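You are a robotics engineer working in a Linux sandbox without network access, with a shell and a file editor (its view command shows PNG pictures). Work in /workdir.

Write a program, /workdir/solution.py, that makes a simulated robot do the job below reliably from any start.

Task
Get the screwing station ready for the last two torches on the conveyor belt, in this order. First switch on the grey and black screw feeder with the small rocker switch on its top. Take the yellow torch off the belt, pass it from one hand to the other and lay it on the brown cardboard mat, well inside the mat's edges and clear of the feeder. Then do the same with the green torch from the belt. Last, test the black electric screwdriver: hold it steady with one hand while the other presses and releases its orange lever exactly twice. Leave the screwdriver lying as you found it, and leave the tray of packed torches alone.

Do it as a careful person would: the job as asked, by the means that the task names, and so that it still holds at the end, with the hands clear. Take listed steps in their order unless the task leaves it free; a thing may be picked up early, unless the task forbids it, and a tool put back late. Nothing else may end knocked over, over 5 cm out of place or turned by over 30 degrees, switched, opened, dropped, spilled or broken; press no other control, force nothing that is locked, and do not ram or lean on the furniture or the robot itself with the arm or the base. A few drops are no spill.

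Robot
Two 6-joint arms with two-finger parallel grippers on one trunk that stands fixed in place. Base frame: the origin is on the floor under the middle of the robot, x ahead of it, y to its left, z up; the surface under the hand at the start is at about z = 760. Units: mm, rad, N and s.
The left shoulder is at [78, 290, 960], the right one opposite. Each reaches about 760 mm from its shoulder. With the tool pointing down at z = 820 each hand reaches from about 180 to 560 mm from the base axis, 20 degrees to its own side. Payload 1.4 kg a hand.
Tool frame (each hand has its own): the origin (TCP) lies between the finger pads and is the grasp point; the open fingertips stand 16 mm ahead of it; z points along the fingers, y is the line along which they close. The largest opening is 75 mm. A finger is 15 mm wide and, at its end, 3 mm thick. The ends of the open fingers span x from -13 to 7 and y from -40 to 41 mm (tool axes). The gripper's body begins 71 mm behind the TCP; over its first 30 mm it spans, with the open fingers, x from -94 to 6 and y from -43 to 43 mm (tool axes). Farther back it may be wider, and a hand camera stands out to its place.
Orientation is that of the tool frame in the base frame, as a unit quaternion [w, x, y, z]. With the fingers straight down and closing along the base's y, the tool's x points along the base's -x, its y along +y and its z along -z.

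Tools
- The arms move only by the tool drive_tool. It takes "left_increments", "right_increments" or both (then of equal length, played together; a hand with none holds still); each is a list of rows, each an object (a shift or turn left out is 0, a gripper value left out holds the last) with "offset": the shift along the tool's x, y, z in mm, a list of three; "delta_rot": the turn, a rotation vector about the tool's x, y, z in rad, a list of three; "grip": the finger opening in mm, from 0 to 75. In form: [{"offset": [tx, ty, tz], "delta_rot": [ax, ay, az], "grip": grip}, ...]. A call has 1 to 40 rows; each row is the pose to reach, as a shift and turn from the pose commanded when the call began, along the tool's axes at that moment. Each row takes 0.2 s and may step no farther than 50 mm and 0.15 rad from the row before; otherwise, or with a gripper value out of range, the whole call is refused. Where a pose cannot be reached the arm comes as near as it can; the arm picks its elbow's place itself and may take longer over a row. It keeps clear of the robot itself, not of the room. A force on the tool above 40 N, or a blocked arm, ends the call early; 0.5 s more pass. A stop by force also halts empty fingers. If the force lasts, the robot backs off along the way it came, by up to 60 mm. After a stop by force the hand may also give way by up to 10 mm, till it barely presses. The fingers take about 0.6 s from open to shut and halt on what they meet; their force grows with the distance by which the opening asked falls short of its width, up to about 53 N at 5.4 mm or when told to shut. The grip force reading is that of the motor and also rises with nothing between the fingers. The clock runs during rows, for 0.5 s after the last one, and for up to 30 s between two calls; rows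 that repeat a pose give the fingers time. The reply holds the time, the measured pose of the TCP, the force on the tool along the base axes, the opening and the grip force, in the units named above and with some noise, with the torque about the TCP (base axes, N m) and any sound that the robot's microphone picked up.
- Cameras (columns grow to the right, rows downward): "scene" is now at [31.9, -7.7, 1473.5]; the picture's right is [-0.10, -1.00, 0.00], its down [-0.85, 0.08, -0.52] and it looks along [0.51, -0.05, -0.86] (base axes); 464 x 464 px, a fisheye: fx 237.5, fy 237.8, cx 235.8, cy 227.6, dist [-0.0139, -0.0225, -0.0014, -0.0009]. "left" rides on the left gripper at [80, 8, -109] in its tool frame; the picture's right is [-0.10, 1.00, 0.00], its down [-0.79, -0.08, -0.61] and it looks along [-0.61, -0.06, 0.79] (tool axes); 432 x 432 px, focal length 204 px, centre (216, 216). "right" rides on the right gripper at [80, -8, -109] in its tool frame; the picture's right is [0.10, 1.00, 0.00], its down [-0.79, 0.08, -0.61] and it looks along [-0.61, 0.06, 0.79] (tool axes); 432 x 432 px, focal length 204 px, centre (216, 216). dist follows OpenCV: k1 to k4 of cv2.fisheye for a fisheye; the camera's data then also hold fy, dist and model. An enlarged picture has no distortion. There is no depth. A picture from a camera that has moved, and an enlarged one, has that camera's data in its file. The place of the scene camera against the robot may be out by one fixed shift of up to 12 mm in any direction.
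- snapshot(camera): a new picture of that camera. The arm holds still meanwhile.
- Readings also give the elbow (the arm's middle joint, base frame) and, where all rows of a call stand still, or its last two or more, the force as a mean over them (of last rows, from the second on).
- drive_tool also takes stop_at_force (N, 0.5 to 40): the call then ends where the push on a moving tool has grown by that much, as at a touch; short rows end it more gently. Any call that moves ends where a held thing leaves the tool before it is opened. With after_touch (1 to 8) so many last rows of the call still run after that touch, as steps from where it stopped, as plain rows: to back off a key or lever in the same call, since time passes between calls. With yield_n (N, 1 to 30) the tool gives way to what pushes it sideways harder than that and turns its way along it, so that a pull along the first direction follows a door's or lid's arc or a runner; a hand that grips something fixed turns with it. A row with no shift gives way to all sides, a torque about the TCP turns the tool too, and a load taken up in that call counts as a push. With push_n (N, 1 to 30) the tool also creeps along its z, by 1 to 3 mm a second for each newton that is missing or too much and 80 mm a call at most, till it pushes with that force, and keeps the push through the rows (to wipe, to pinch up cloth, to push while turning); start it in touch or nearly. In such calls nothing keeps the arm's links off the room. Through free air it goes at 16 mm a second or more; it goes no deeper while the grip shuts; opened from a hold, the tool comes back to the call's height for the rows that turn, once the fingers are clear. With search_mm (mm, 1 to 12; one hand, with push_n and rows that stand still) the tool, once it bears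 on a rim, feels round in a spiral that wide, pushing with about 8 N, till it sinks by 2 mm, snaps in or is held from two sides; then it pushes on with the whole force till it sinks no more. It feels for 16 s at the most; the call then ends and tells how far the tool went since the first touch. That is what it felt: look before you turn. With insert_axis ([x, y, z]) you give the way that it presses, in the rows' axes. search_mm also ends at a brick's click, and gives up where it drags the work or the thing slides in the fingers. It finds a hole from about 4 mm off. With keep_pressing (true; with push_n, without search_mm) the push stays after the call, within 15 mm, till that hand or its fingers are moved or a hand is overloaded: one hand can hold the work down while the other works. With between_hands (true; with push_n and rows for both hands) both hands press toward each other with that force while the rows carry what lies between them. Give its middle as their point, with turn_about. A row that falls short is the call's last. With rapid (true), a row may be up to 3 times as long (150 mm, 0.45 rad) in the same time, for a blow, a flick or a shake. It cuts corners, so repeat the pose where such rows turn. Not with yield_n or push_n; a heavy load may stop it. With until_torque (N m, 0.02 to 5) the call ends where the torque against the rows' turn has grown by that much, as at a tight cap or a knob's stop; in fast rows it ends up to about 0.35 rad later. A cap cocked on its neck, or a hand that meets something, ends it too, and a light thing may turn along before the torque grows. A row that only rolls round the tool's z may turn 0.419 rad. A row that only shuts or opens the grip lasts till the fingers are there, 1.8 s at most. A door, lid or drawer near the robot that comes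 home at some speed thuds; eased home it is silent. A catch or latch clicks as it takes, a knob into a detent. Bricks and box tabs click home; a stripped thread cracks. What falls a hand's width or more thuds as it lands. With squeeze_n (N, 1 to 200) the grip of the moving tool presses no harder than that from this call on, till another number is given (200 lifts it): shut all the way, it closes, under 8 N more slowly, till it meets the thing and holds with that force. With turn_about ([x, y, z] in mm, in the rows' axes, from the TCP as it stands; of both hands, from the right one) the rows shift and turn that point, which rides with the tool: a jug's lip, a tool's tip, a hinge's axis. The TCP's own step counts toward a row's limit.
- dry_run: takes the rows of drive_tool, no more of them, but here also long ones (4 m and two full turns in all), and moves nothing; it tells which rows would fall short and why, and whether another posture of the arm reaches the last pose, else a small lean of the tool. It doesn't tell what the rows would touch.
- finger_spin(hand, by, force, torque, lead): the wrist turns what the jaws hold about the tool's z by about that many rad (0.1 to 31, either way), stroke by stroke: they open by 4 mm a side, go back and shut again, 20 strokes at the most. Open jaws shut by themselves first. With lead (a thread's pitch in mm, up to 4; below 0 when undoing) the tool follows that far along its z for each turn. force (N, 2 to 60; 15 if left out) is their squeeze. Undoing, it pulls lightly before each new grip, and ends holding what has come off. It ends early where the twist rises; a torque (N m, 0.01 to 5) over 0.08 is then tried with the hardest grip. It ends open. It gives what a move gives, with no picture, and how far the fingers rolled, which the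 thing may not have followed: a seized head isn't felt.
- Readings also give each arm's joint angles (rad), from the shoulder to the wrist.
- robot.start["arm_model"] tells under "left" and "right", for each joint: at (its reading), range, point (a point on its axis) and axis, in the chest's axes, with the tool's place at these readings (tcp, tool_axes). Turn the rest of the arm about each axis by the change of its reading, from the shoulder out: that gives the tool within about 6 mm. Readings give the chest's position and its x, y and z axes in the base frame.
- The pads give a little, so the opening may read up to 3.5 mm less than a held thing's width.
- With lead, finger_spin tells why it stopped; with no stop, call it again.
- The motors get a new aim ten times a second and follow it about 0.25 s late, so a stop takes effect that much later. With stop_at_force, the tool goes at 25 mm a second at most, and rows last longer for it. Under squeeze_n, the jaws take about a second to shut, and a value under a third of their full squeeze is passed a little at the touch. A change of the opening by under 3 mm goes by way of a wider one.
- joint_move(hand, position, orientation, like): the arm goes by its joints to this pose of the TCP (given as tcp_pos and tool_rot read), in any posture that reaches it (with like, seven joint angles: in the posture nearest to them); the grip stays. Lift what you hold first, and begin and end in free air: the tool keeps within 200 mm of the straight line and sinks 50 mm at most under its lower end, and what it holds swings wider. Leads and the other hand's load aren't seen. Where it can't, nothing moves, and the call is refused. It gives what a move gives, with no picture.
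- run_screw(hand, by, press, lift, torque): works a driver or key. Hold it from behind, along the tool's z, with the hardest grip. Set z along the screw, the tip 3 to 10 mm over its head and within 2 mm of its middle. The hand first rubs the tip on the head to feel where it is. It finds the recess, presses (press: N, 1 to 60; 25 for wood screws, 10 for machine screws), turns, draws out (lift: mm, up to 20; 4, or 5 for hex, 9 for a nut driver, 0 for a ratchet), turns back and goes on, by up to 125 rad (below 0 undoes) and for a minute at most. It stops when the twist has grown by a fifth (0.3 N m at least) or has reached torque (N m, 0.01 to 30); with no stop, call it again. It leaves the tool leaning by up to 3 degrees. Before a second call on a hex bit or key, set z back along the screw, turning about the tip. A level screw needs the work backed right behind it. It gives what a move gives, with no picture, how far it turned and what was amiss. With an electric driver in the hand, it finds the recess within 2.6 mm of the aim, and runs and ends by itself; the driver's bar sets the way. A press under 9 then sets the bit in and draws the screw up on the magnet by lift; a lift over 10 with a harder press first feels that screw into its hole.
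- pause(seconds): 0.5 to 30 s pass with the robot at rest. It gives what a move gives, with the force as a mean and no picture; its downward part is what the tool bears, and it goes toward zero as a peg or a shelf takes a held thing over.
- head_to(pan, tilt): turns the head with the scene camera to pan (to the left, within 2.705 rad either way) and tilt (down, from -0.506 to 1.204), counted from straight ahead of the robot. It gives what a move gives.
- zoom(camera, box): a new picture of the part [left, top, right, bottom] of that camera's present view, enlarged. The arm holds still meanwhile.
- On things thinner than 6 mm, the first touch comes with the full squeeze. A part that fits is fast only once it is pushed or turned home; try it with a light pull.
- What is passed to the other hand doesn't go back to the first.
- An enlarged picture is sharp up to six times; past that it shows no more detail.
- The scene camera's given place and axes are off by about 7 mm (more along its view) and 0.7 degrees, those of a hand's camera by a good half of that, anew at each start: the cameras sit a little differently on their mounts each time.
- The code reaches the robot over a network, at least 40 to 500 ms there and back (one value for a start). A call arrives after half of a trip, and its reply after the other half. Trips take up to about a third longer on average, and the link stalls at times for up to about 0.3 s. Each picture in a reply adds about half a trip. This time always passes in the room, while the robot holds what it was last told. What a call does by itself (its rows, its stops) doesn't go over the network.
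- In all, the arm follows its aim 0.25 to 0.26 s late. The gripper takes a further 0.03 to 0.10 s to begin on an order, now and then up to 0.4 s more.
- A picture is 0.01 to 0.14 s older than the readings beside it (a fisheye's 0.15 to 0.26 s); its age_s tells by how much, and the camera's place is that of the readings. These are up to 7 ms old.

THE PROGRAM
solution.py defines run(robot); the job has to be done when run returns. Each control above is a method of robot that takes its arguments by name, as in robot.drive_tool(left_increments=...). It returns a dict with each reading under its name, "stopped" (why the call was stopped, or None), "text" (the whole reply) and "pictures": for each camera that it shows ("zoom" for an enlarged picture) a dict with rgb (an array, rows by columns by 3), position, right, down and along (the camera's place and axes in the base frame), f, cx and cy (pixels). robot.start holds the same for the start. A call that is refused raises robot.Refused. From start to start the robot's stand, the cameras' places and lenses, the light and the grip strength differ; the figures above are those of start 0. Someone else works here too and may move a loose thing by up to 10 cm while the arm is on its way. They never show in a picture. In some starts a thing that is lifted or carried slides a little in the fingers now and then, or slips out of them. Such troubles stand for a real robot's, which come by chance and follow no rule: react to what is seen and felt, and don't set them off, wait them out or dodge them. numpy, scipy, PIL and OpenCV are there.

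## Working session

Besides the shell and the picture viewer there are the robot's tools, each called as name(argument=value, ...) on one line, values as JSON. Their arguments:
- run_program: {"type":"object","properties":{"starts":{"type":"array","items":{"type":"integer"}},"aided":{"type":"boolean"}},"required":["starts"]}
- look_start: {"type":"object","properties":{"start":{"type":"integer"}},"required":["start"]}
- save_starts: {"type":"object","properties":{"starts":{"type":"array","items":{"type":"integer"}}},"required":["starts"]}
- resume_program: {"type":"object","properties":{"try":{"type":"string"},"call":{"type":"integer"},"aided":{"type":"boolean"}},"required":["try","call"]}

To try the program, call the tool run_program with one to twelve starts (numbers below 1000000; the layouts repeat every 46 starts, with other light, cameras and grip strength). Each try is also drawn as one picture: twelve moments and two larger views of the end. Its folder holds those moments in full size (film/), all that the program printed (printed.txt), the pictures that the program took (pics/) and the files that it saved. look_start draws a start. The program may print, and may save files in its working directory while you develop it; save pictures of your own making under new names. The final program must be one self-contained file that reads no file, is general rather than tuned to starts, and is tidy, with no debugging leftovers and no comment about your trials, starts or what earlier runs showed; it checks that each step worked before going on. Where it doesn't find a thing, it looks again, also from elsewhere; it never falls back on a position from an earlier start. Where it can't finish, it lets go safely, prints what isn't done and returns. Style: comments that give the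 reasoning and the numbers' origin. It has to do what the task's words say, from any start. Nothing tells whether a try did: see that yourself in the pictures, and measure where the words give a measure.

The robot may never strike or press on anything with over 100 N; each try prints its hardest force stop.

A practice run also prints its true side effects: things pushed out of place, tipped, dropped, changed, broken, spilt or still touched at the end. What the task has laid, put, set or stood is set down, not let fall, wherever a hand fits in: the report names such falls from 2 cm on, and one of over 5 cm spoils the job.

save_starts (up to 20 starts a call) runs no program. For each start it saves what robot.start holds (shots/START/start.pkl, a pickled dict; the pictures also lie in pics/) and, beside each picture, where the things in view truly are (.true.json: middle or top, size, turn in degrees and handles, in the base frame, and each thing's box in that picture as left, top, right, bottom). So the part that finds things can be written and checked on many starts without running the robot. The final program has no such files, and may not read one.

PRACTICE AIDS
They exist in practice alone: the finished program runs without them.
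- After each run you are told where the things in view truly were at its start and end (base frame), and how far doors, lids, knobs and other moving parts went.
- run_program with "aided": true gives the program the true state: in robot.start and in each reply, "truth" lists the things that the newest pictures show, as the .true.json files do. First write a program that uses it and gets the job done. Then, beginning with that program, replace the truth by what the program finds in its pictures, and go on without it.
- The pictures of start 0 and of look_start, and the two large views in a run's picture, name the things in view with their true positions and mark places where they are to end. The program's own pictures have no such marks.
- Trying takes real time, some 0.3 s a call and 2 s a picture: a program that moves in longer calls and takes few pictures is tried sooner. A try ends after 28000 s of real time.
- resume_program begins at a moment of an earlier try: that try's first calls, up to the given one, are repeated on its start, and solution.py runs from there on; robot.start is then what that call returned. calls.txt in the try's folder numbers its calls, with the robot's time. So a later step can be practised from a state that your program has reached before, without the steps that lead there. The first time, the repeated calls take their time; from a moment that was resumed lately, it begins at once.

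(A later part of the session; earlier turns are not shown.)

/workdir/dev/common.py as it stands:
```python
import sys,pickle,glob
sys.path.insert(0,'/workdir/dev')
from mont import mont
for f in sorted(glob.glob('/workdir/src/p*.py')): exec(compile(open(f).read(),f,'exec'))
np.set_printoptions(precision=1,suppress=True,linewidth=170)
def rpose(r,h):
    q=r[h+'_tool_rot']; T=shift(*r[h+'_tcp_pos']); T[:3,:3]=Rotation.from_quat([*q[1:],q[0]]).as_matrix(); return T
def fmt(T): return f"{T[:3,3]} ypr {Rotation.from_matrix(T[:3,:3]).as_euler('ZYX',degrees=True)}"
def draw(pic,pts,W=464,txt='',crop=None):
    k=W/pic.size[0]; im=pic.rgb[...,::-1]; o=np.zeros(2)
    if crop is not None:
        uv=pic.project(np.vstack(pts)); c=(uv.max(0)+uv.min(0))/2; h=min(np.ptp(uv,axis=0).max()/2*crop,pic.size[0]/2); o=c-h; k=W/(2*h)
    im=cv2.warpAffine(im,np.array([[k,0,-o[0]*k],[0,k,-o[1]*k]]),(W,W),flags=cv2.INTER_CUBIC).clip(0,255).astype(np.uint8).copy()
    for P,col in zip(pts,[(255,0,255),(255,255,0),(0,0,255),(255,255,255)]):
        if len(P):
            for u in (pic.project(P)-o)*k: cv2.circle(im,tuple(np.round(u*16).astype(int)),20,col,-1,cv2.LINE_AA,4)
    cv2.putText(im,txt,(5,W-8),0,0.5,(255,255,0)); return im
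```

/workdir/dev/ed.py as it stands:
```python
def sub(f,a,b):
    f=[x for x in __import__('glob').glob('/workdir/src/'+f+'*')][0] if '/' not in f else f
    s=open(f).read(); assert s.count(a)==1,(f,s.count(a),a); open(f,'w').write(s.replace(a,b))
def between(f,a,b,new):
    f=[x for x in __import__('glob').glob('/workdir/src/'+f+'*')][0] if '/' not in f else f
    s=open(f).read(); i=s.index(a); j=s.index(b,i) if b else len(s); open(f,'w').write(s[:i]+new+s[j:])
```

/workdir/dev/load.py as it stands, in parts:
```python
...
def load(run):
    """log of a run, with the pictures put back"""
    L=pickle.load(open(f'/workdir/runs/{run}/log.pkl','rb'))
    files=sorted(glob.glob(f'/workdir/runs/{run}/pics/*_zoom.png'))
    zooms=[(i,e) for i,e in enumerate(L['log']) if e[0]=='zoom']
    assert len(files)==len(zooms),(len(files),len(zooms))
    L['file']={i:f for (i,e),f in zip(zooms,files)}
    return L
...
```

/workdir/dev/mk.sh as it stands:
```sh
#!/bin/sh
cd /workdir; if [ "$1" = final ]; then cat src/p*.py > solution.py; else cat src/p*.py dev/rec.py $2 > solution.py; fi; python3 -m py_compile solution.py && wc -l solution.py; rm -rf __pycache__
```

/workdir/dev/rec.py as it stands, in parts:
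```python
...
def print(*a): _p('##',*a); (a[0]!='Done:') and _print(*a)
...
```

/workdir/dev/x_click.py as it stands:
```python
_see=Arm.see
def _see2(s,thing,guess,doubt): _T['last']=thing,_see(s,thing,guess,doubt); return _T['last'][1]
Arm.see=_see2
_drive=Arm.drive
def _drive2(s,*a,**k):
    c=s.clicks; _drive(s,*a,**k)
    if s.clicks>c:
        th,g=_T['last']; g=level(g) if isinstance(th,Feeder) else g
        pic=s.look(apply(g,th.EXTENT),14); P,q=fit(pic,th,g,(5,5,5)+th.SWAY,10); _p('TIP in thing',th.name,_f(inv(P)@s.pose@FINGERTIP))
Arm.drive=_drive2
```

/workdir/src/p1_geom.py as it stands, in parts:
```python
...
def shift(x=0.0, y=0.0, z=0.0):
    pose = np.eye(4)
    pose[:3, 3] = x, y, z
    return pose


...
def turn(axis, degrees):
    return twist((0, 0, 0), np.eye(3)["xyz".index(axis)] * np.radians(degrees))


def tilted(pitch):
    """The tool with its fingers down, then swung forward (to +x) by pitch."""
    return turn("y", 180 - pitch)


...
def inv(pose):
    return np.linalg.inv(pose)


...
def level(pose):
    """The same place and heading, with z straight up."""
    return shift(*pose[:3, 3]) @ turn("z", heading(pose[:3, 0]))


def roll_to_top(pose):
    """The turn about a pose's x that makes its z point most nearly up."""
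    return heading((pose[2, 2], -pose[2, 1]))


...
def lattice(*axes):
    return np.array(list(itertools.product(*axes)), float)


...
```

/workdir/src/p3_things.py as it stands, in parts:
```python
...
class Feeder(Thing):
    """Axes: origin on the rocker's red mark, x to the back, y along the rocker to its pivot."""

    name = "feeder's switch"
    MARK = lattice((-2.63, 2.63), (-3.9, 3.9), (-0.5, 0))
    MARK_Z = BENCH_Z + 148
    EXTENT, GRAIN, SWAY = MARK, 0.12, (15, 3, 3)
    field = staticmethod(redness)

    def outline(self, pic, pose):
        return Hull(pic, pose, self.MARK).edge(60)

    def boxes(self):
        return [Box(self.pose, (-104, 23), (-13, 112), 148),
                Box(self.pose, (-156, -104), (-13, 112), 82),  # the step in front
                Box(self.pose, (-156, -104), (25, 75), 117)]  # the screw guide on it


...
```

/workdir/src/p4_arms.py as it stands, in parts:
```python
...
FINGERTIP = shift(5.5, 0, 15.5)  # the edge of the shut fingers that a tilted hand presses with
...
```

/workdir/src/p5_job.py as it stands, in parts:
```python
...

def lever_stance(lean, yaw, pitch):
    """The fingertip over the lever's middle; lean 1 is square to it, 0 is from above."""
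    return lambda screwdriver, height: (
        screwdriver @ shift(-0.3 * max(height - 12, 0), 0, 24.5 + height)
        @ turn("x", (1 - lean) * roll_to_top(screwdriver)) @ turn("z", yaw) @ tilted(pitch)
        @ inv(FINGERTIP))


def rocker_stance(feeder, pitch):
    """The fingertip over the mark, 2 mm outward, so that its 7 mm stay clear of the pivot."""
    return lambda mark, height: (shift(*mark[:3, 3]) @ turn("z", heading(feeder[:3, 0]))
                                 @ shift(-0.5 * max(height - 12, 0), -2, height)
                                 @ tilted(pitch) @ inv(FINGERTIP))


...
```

```bash
cd /workdir && cat dev/v.py | head -40; ls runs/016_start21/pics | tail -12; grep -v settle runs/016_start21/dbg.txt | tail -28
```

```text
from load import *
# usage: run:key:index ...   shows the best fit of that look
REFIT=bool(os.environ.get('REFIT'))
def looks(L):
    best={}
    for k,F in enumerate(L['fits']):
        if F['n'] not in best or (not REFIT and F['q']>L['fits'][best[F['n']]]['q']): best[F['n']]=k
    out={}
    for k in best.values():
        F=L['fits'][k]; out.setdefault(F['arm'][0].upper()+F['name'][0]+('h' if 30<F['opening']<50 else ''),[]).append(k)
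    return out
if __name__=='__main__':
    ims=[]
    for a in sys.argv[3:]:
        run,key,i=a.split(':'); run=run.replace('s','_start'); L=load(run); k=looks(L)[key][int(i)] if key else int(i)
        F,pic,th=fitpic(L,k)
        if REFIT: F['pose'],F['q']=fit(pic,th,F['guess'],F['spread'],F['reach'])
        print(a,'d',fmt(inv(F['guess'])@F['pose']),'tcp in thing',fmt(inv(F['pose'])@F['tool']))
        P=apply(F['pose'],th.outline(pic,F['pose'])[0]); sh=pic.shows(P)
        ims.append(draw(pic,[P[sh],P[~sh]],txt=f"{a} q{F['q']:.2f}",W=int(sys.argv[2])))
    mont(ims,'/tmp/a.png',int(sys.argv[1]))
199_zoom.json
199_zoom.png
208_zoom.json
208_zoom.png
216_zoom.json
216_zoom.png
226_zoom.json
226_zoom.png
238_zoom.json
238_zoom.png
239_zoom.json
239_zoom.png
138 238.5 ## Done: pass and lay the green torch
138 238.5 ## Done: see that both torches lie well
140 238.5 survey 0.7 feeder [ 478. -162.] -4 r0 screwd [ 282.9 -191.2] 106 r-43 green  [364.3 185.4] -177 r1 yellow [364.3  90.6] -179 r7
142 246.9   fit 26 l screwd q 0.97  [ 266.  -211.2  816.6][105.9   4.5 -38. ] d [ -4.1 -19.4  29.3][3.4 3.1 4.7]
142 246.9 offset left [16.8 20.   0. ]
144 249.8   fit 27 l screwd q 0.87  [ 264.2 -211.3  814.1][106.1   4.7 -38.2] d [ 0.6  2.9 -0.8][ 0.2  0.  -0.3]
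146 252.7   fit 28 l screwd q 0.79  [ 262.3 -208.8  809.5][105.8   4.5 -36.1] d [ 3.3  3.6 -2.8][-0.4  0.   2.1]
149 255.9   fit 29 l screwd q 0.79  [ 261.4 -208.3  809.4][105.6   4.5 -35.3] d [0.7 0.6 0.4][-0.1  0.1  0.8]
151 260.0 grip left (0,) 36.2 [ 243.2 -144.2  806.3] F [1.1 0.  2.7]
154 265.7   fit 30 r screwd q 1.00  [ 275.3 -189.6  780.9][104.3  -0.8 -38.7] d [-2.7  1.3 -0.2][-1.5  0.3  3.9]
154 265.7 offset right [ 7.5 -1.6  0. ]
156 268.3   fit 31 r screwd q 1.00  [ 275.1 -187.4  779.3][104.6  -1.7 -37.4] d [ 2.2  0.7 -1.4][-0.4 -0.9  1.3]
159 271.7   fit 32 r screwd q 0.97  [ 273.9 -185.7  778.4][104.5  -2.  -36.9] d [ 1.9  1.1 -0.3][-0.2 -0.2  0.5]
164 277.4   fit 33 r screwd q 0.99  [ 274.  -185.7  779.1][104.6  -1.9 -36.8] d [ 0.1 -0.4  0.5][0.1 0.  0.1]
167 280.6   fit 34 r screwd q 0.98  [ 273.9 -185.6  778.3][104.5  -2.1 -36.5] d [ 0.1  0.5 -0.5][-0.1 -0.1  0.2]
175 293.0 TEXT ['heard: click']
176 293.0   fit 35 r screwd q 0.97  [ 275.  -184.5  776.9][103.2  -0.3 -36.4] d [ 0.8 -0.2 -1.9][0.  2.2 0.1]
176 293.0 TIP in thing screwdriver [-0.8  4.4 28.1][159.1  32.1 142.6]
180 299.2 press True contact z 813.5 824.1/1 822.2/2 819.9/2 817.7/2 816.3/2 813.5/1 813.3/2 812.5/2 813.5/2 827.8/-3 831.0/-1 829.6/-0
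183 301.8   fit 36 r screwd q 0.99  [ 274.4 -186.3  778.5][104.4  -2.1 -36.3] d [-0.8 -0.3 -0. ][-0.1  0.   0.2]
191 314.3 TEXT ['heard: click']
192 314.3   fit 37 r screwd q 0.97  [ 275.1 -184.6  776.7][103.1   0.1 -36.4] d [ 1.4  0.2 -2.2][ 0.3  2.5 -0.1]
192 314.3 TIP in thing screwdriver [-1.9  4.4 28.2][158.4  32.5 142.3]
196 320.5 press True contact z 813.7 823.2/1 820.2/2 819.2/1 819.2/1 818.0/0 817.1/2 814.3/3 812.3/2 812.0/3 827.5/-3 832.8/-1 829.9/1
200 329.8 grip left (62,) 62.1 [ 243.3 -144.2  806.2] F [0.4 0.8 1.8]
204 337.9 survey 0.7 feeder [ 478. -162.] -4 r0 screwd [ 283.6 -191.5] 105 r-44 green  [364.1 185.6] -177 r1 yellow [364.6  90.7] -179 r7
204 337.9 ## Done: test the screwdriver
204 337.9 ## Done: see that the torches still lie well
```

```bash
cd /workdir && python3 dev/v.py 2 640 016s21::35 016s21::34 016s13::7 016s21::4
```

```text
016s21::35 d [ 0.8 -0.2 -1.9] ypr [0.  2.2 0.1] tcp in thing [-6.  -3.8 41.5] ypr [159.1  32.1 142.6]
016s21::34 d [ 0.1  0.5 -0.5] ypr [-0.1 -0.1  0.2] tcp in thing [-4.3 -9.1 50.8] ypr [161.   30.2 145.3]
016s13::7 d [-2.4 -1.3  0.3] ypr [0.2 3.8 8.1] tcp in thing [-0.8  1.6 15.4] ypr [-172.7   33.7 -170.1]
016s21::4 d [-2.1 -0.2 -0.1] ypr [-0.1  0.  11.8] tcp in thing [ 3.2  0.7 16. ] ypr [-175.9   14.9 -167.5]
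```

View /tmp/a.png

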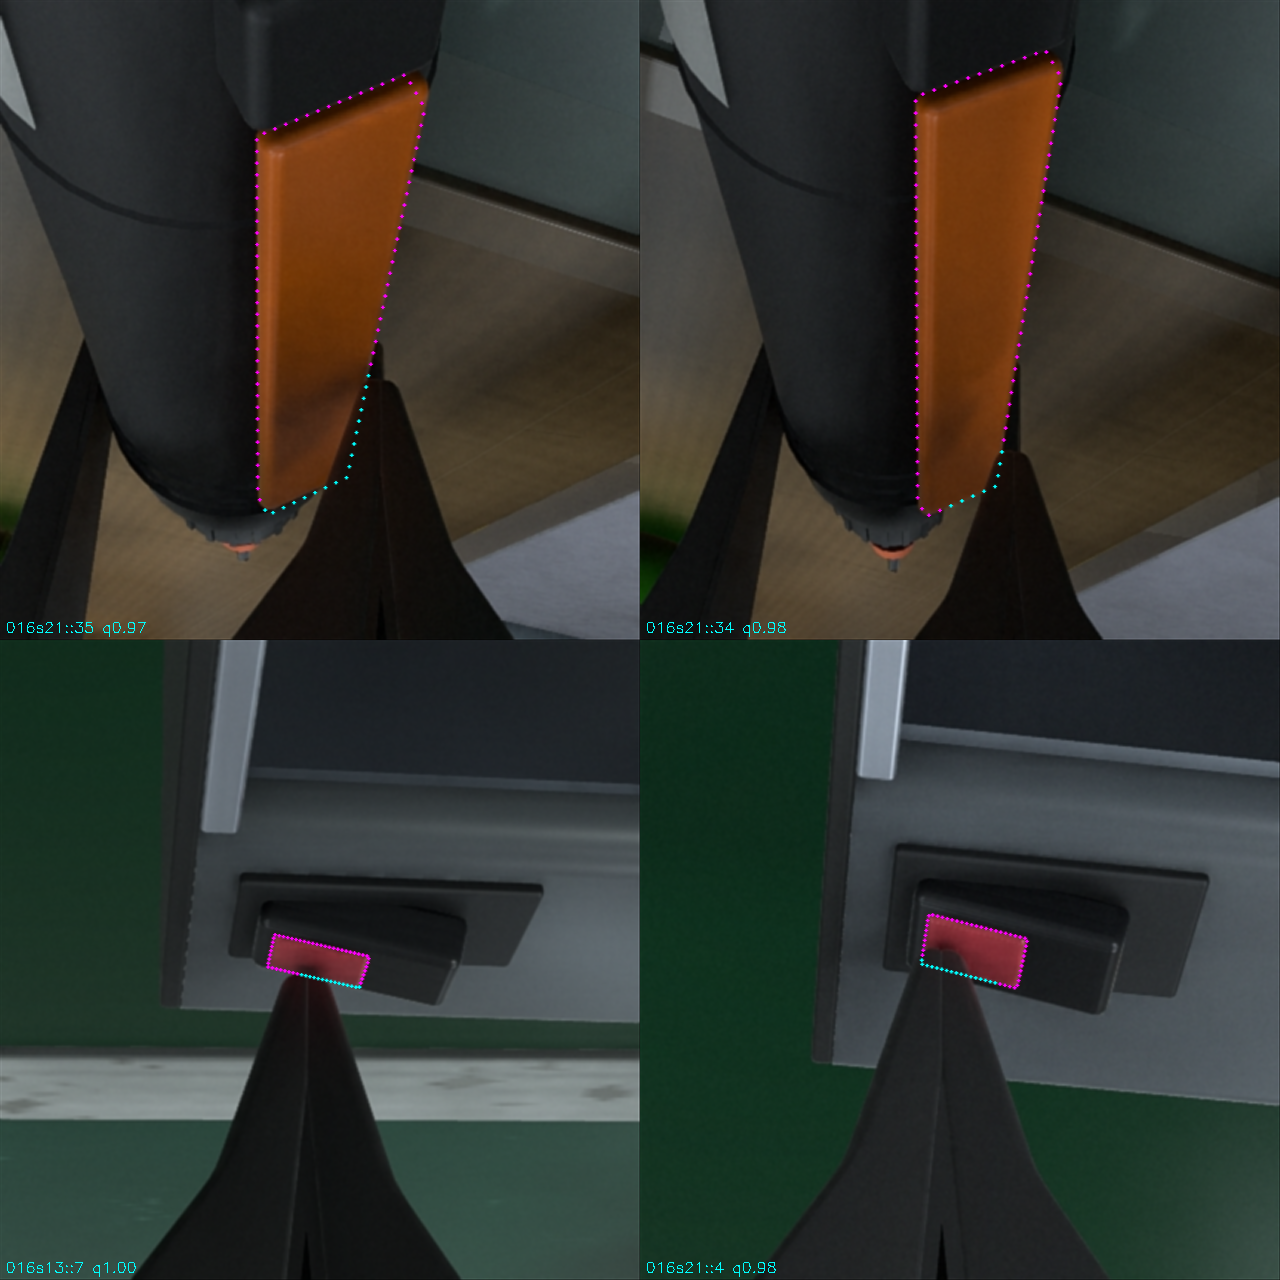

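```bash
cd /workdir && cat dev/load.py | head -50; cat > dev/pr.py <<'E'
from load import *
import glob
# tip (by the readings) in the frame of the last look before each click
for p in sys.argv[1:]:
  for r in sorted(glob.glob(f'/workdir/runs/{p}*'),key=lambda r:(r[:17],int(r.split('start')[1]))):
    run=r.split('/')[-1]; L=load(run)
    for i,(n,k,rep) in enumerate(L['log']):
        if 'heard: click' in rep['text']:
            F=[F for F in L['fits'] if F['n']<=i][-1]; a=F['arm']
            def tip(rep):
                w,*xyz=rep[a+'_tool_rot']; T=shift(*(rep[a+'_tcp_pos']+F['offset'])); T[:3,:3]=Rotation.from_quat([*xyz,w]).as_matrix()
                P=level(F['pose']) if F['name'][0]=='f' else F['pose']
                return inv(P)@T@FINGERTIP
            print(run,int(run.split('start')[1])%5,F['name'][:5],a[0],'from',tip(L['log'][F['n']-2][2])[:3,3],'click',fmt(tip(rep)))
            if os.environ.get('V'):
                for j in range(F['n'],i+3):
                    if L['log'][j][0]=='drive_tool': print('     ',fmt(tip(L['log'][j][2])))
E
python3 dev/pr.py 014 016 | grep screw; V=1 python3 dev/pr.py 016_start21 | tail -22
```

```text
from common import *
import json,os
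from PIL import Image
def load(run):
    """log of a run, with the pictures put back"""
    L=pickle.load(open(f'/workdir/runs/{run}/log.pkl','rb'))
    files=sorted(glob.glob(f'/workdir/runs/{run}/pics/*_zoom.png'))
    zooms=[(i,e) for i,e in enumerate(L['log']) if e[0]=='zoom']
    assert len(files)==len(zooms),(len(files),len(zooms))
    L['file']={i:f for (i,e),f in zip(zooms,files)}
    return L
def data(L,i):
    return {**L['log'][i][2]['pictures']['zoom'],'rgb':np.array(Image.open(L['file'][i]).convert('RGB'))}
def views(L):
    idx=[i for i,e in enumerate(L['log']) if e[0]=='zoom' and e[1]['camera']=='scene']
    c=colour_cast(L['start']['pictures']['scene']['rgb'])
    return [(a,Overview(Picture(data(L,a),cast=c),Picture(data(L,b),cast=c))) for a,b in zip(idx[::2],idx[1::2])]
def fitpic(L,k):
    F=L['fits'][k]; d=data(L,F['n']-1); pic=Picture(d,F['eye']-np.array(d['position']))
    finger = np.vstack([lattice((-4, 6), (0, 3.4), (16,)), lattice((-94, 6), (0, 22), (-56,))])
    pic.hand=F['tool']
    pic.fingers = [Hull(pic, F['tool'], (finger + (0, F['opening'] / 2, 0)) * (1, side, 1)) for side in (-1, 1)]
    th={'y':lambda:Torch('yellow'),'g':lambda:Torch('green'),'f':Feeder,'s':Screwdriver}[F['name'][0]]()
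    if F['roll'] is not None: th.roll=F['roll']
    return F,pic,th
MS=np.array([(385,170),(335,120),(385,70),(435,120),(385,120)],float)
def startno(run): return int(run.split('start')[1])
def runs(*pre): return [os.path.basename(r) for p in pre for r in sorted(glob.glob(f'/workdir/runs/{p}*'),key=lambda r:(r[:17],startno(r))) if os.path.exists(r+'/log.pkl')]
014_start14 4 screw r from [-0.7  0.3 34.4] click [ 0.4 -0.1 22.5] ypr [161.9  32.8 166.1]
014_start14 4 screw r from [-0.3 -0.2 34.4] click [ 1.   0.2 22.4] ypr [161.9  33.1 166. ]
014_start15 0 screw r from [-2.3 -0.5 34.4] click [ 0.1 -0.7 24.5] ypr [172.9  35.3 168.1]
014_start15 0 screw r from [ 1.1 -0.8 35.2] click [-0.   0.5 24.1] ypr [171.8  34.7 166. ]
014_start16 1 screw r from [ 1.3  0.1 35.4] click [-0.1  0.7 24.6] ypr [149.5  27.8 145.1]
014_start16 1 screw r from [-0.5  1.3 34.6] click [ 2.4  2.6 24.9] ypr [148.6  29.1 143.5]
014_start17 2 screw r from [-0.1 -0.  33.9] click [ 1.4  1.8 25.6] ypr [137.8  28.  159. ]
014_start17 2 screw r from [ 0.5 -0.8 34.4] click [ 1.4  1.6 26. ] ypr [137.6  27.7 158.6]
014_start18 3 screw r from [ 0.7  0.  32.3] click [ 0.9  1.3 23.4] ypr [163.2  33.8 168.4]
014_start18 3 screw r from [-0.1 -0.1 33.6] click [ 0.1 -0.9 22.5] ypr [162.9  33.7 167.8]
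014_start19 4 screw r from [ 0.7  0.1 34.2] click [ 0.3  1.  21.4] ypr [160.   35.5 164.6]
014_start19 4 screw r from [-2.2 -0.8 35. ] click [ 0.7  2.8 21.7] ypr [159.2  36.2 163.4]
014_start20 0 screw r from [-2.1 -0.2 34.5] click [-0.  -0.8 24.4] ypr [172.9  35.1 167.8]
014_start20 0 screw r from [-0.1 -0.8 35.5] click [-0.4 -0.1 23.9] ypr [171.4  34.7 165.4]
016_start13 3 screw r from [ 0.3  1.  36.2] click [ 0.3  0.3 22.5] ypr [163.5  34.  168.7]
016_start13 3 screw r from [ 0.4  0.  35.9] click [ 0.1 -0.3 22.9] ypr [163.6  34.2 169. ]
016_start21 1 screw r from [ 0.1 -1.3 37. ] click [ 1.   4.1 26.2] ypr [159.5  30.  143.4]
016_start21 1 screw r from [-0.3  0.2 38.2] click [ 0.8  4.6 26.1] ypr [159.3  30.2 143.5]
      [-0.1 -2.9 -0.7] ypr [-179.3   15.4 -179.8]
      [-0.2 -2.4 -0.9] ypr [-179.3   15.4 -179.8]
016_start21 1 screw r from [ 0.1 -1.3 37. ] click [ 1.   4.1 26.2] ypr [159.5  30.  143.4]
      [ 0.2 -2.5 35.8] ypr [161.2  30.4 145.6]
      [-0.3 -1.3 34.3] ypr [161.2  30.4 145.8]
      [-0.1 -0.1 32.3] ypr [161.   30.3 145.6]
      [-0.1  0.9 30.3] ypr [161.   30.3 145.4]
      [ 0.1  1.3 28.9] ypr [160.9  30.3 145.3]
      [ 0.7  4.5 27.8] ypr [160.1  30.2 144.1]
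      [ 0.8  4.5 27.5] ypr [159.9  30.  143.9]
      [ 1.   4.1 26.2] ypr [159.5  30.  143.4]
      [ 1.3  2.3 26.1] ypr [159.3  30.  143.3]
016_start21 1 screw r from [-0.3  0.2 38.2] click [ 0.8  4.6 26.1] ypr [159.3  30.2 143.5]
      [-0.5  1.8 37.6] ypr [160.6  30.4 145.3]
      [-0.4  2.5 34.3] ypr [160.6  30.5 145.2]
      [-0.6  2.8 33.4] ypr [160.4  30.4 144.9]
      [-0.4  0.8 31.9] ypr [160.5  30.4 145. ]
      [ 0.  -0.4 29.5] ypr [160.7  30.5 145.1]
      [-0.1 -0.6 28.2] ypr [160.6  30.5 145.2]
      [ 0.6  2.1 26.7] ypr [159.8  30.3 144.3]
      [ 0.8  4.6 26.1] ypr [159.3  30.2 143.5]
      [ 0.9  4.6 25.6] ypr [158.9  30.1 143. ]
```

```bash
cd /workdir && python3 - <<'E'
import sys; sys.path.insert(0,'dev')
from ed import *
sub('p3',"MARK = lattice((-2.63, 2.63), (-3.9, 3.9), (-0.5, 0))","MARK = lattice((-2.58, 2.58), (-3.83, 3.83), (-0.5, 0))")
between('p5','def lever_stance','def rocker_stance','''def lever_stance(lean, yaw, pitch):
    """The fingertip over the lever's middle; lean 1 is square to it, 0 is from above."""
    def stance(screwdriver, height):
        slant = (1 - lean) * roll_to_top(screwdriver)
        uphill = -0.07 * slant  # a slanting finger skids about twice that far as the wrist gives
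        return (screwdriver @ shift(-0.3 * max(height - 12, 0), uphill, 24.5 + height)
                @ turn("x", slant) @ turn("z", yaw) @ tilted(pitch) @ inv(FINGERTIP))

    return stance


''')
E
sh dev/mk.sh dev dev/x_click.py
```

```text
1340 solution.py
```

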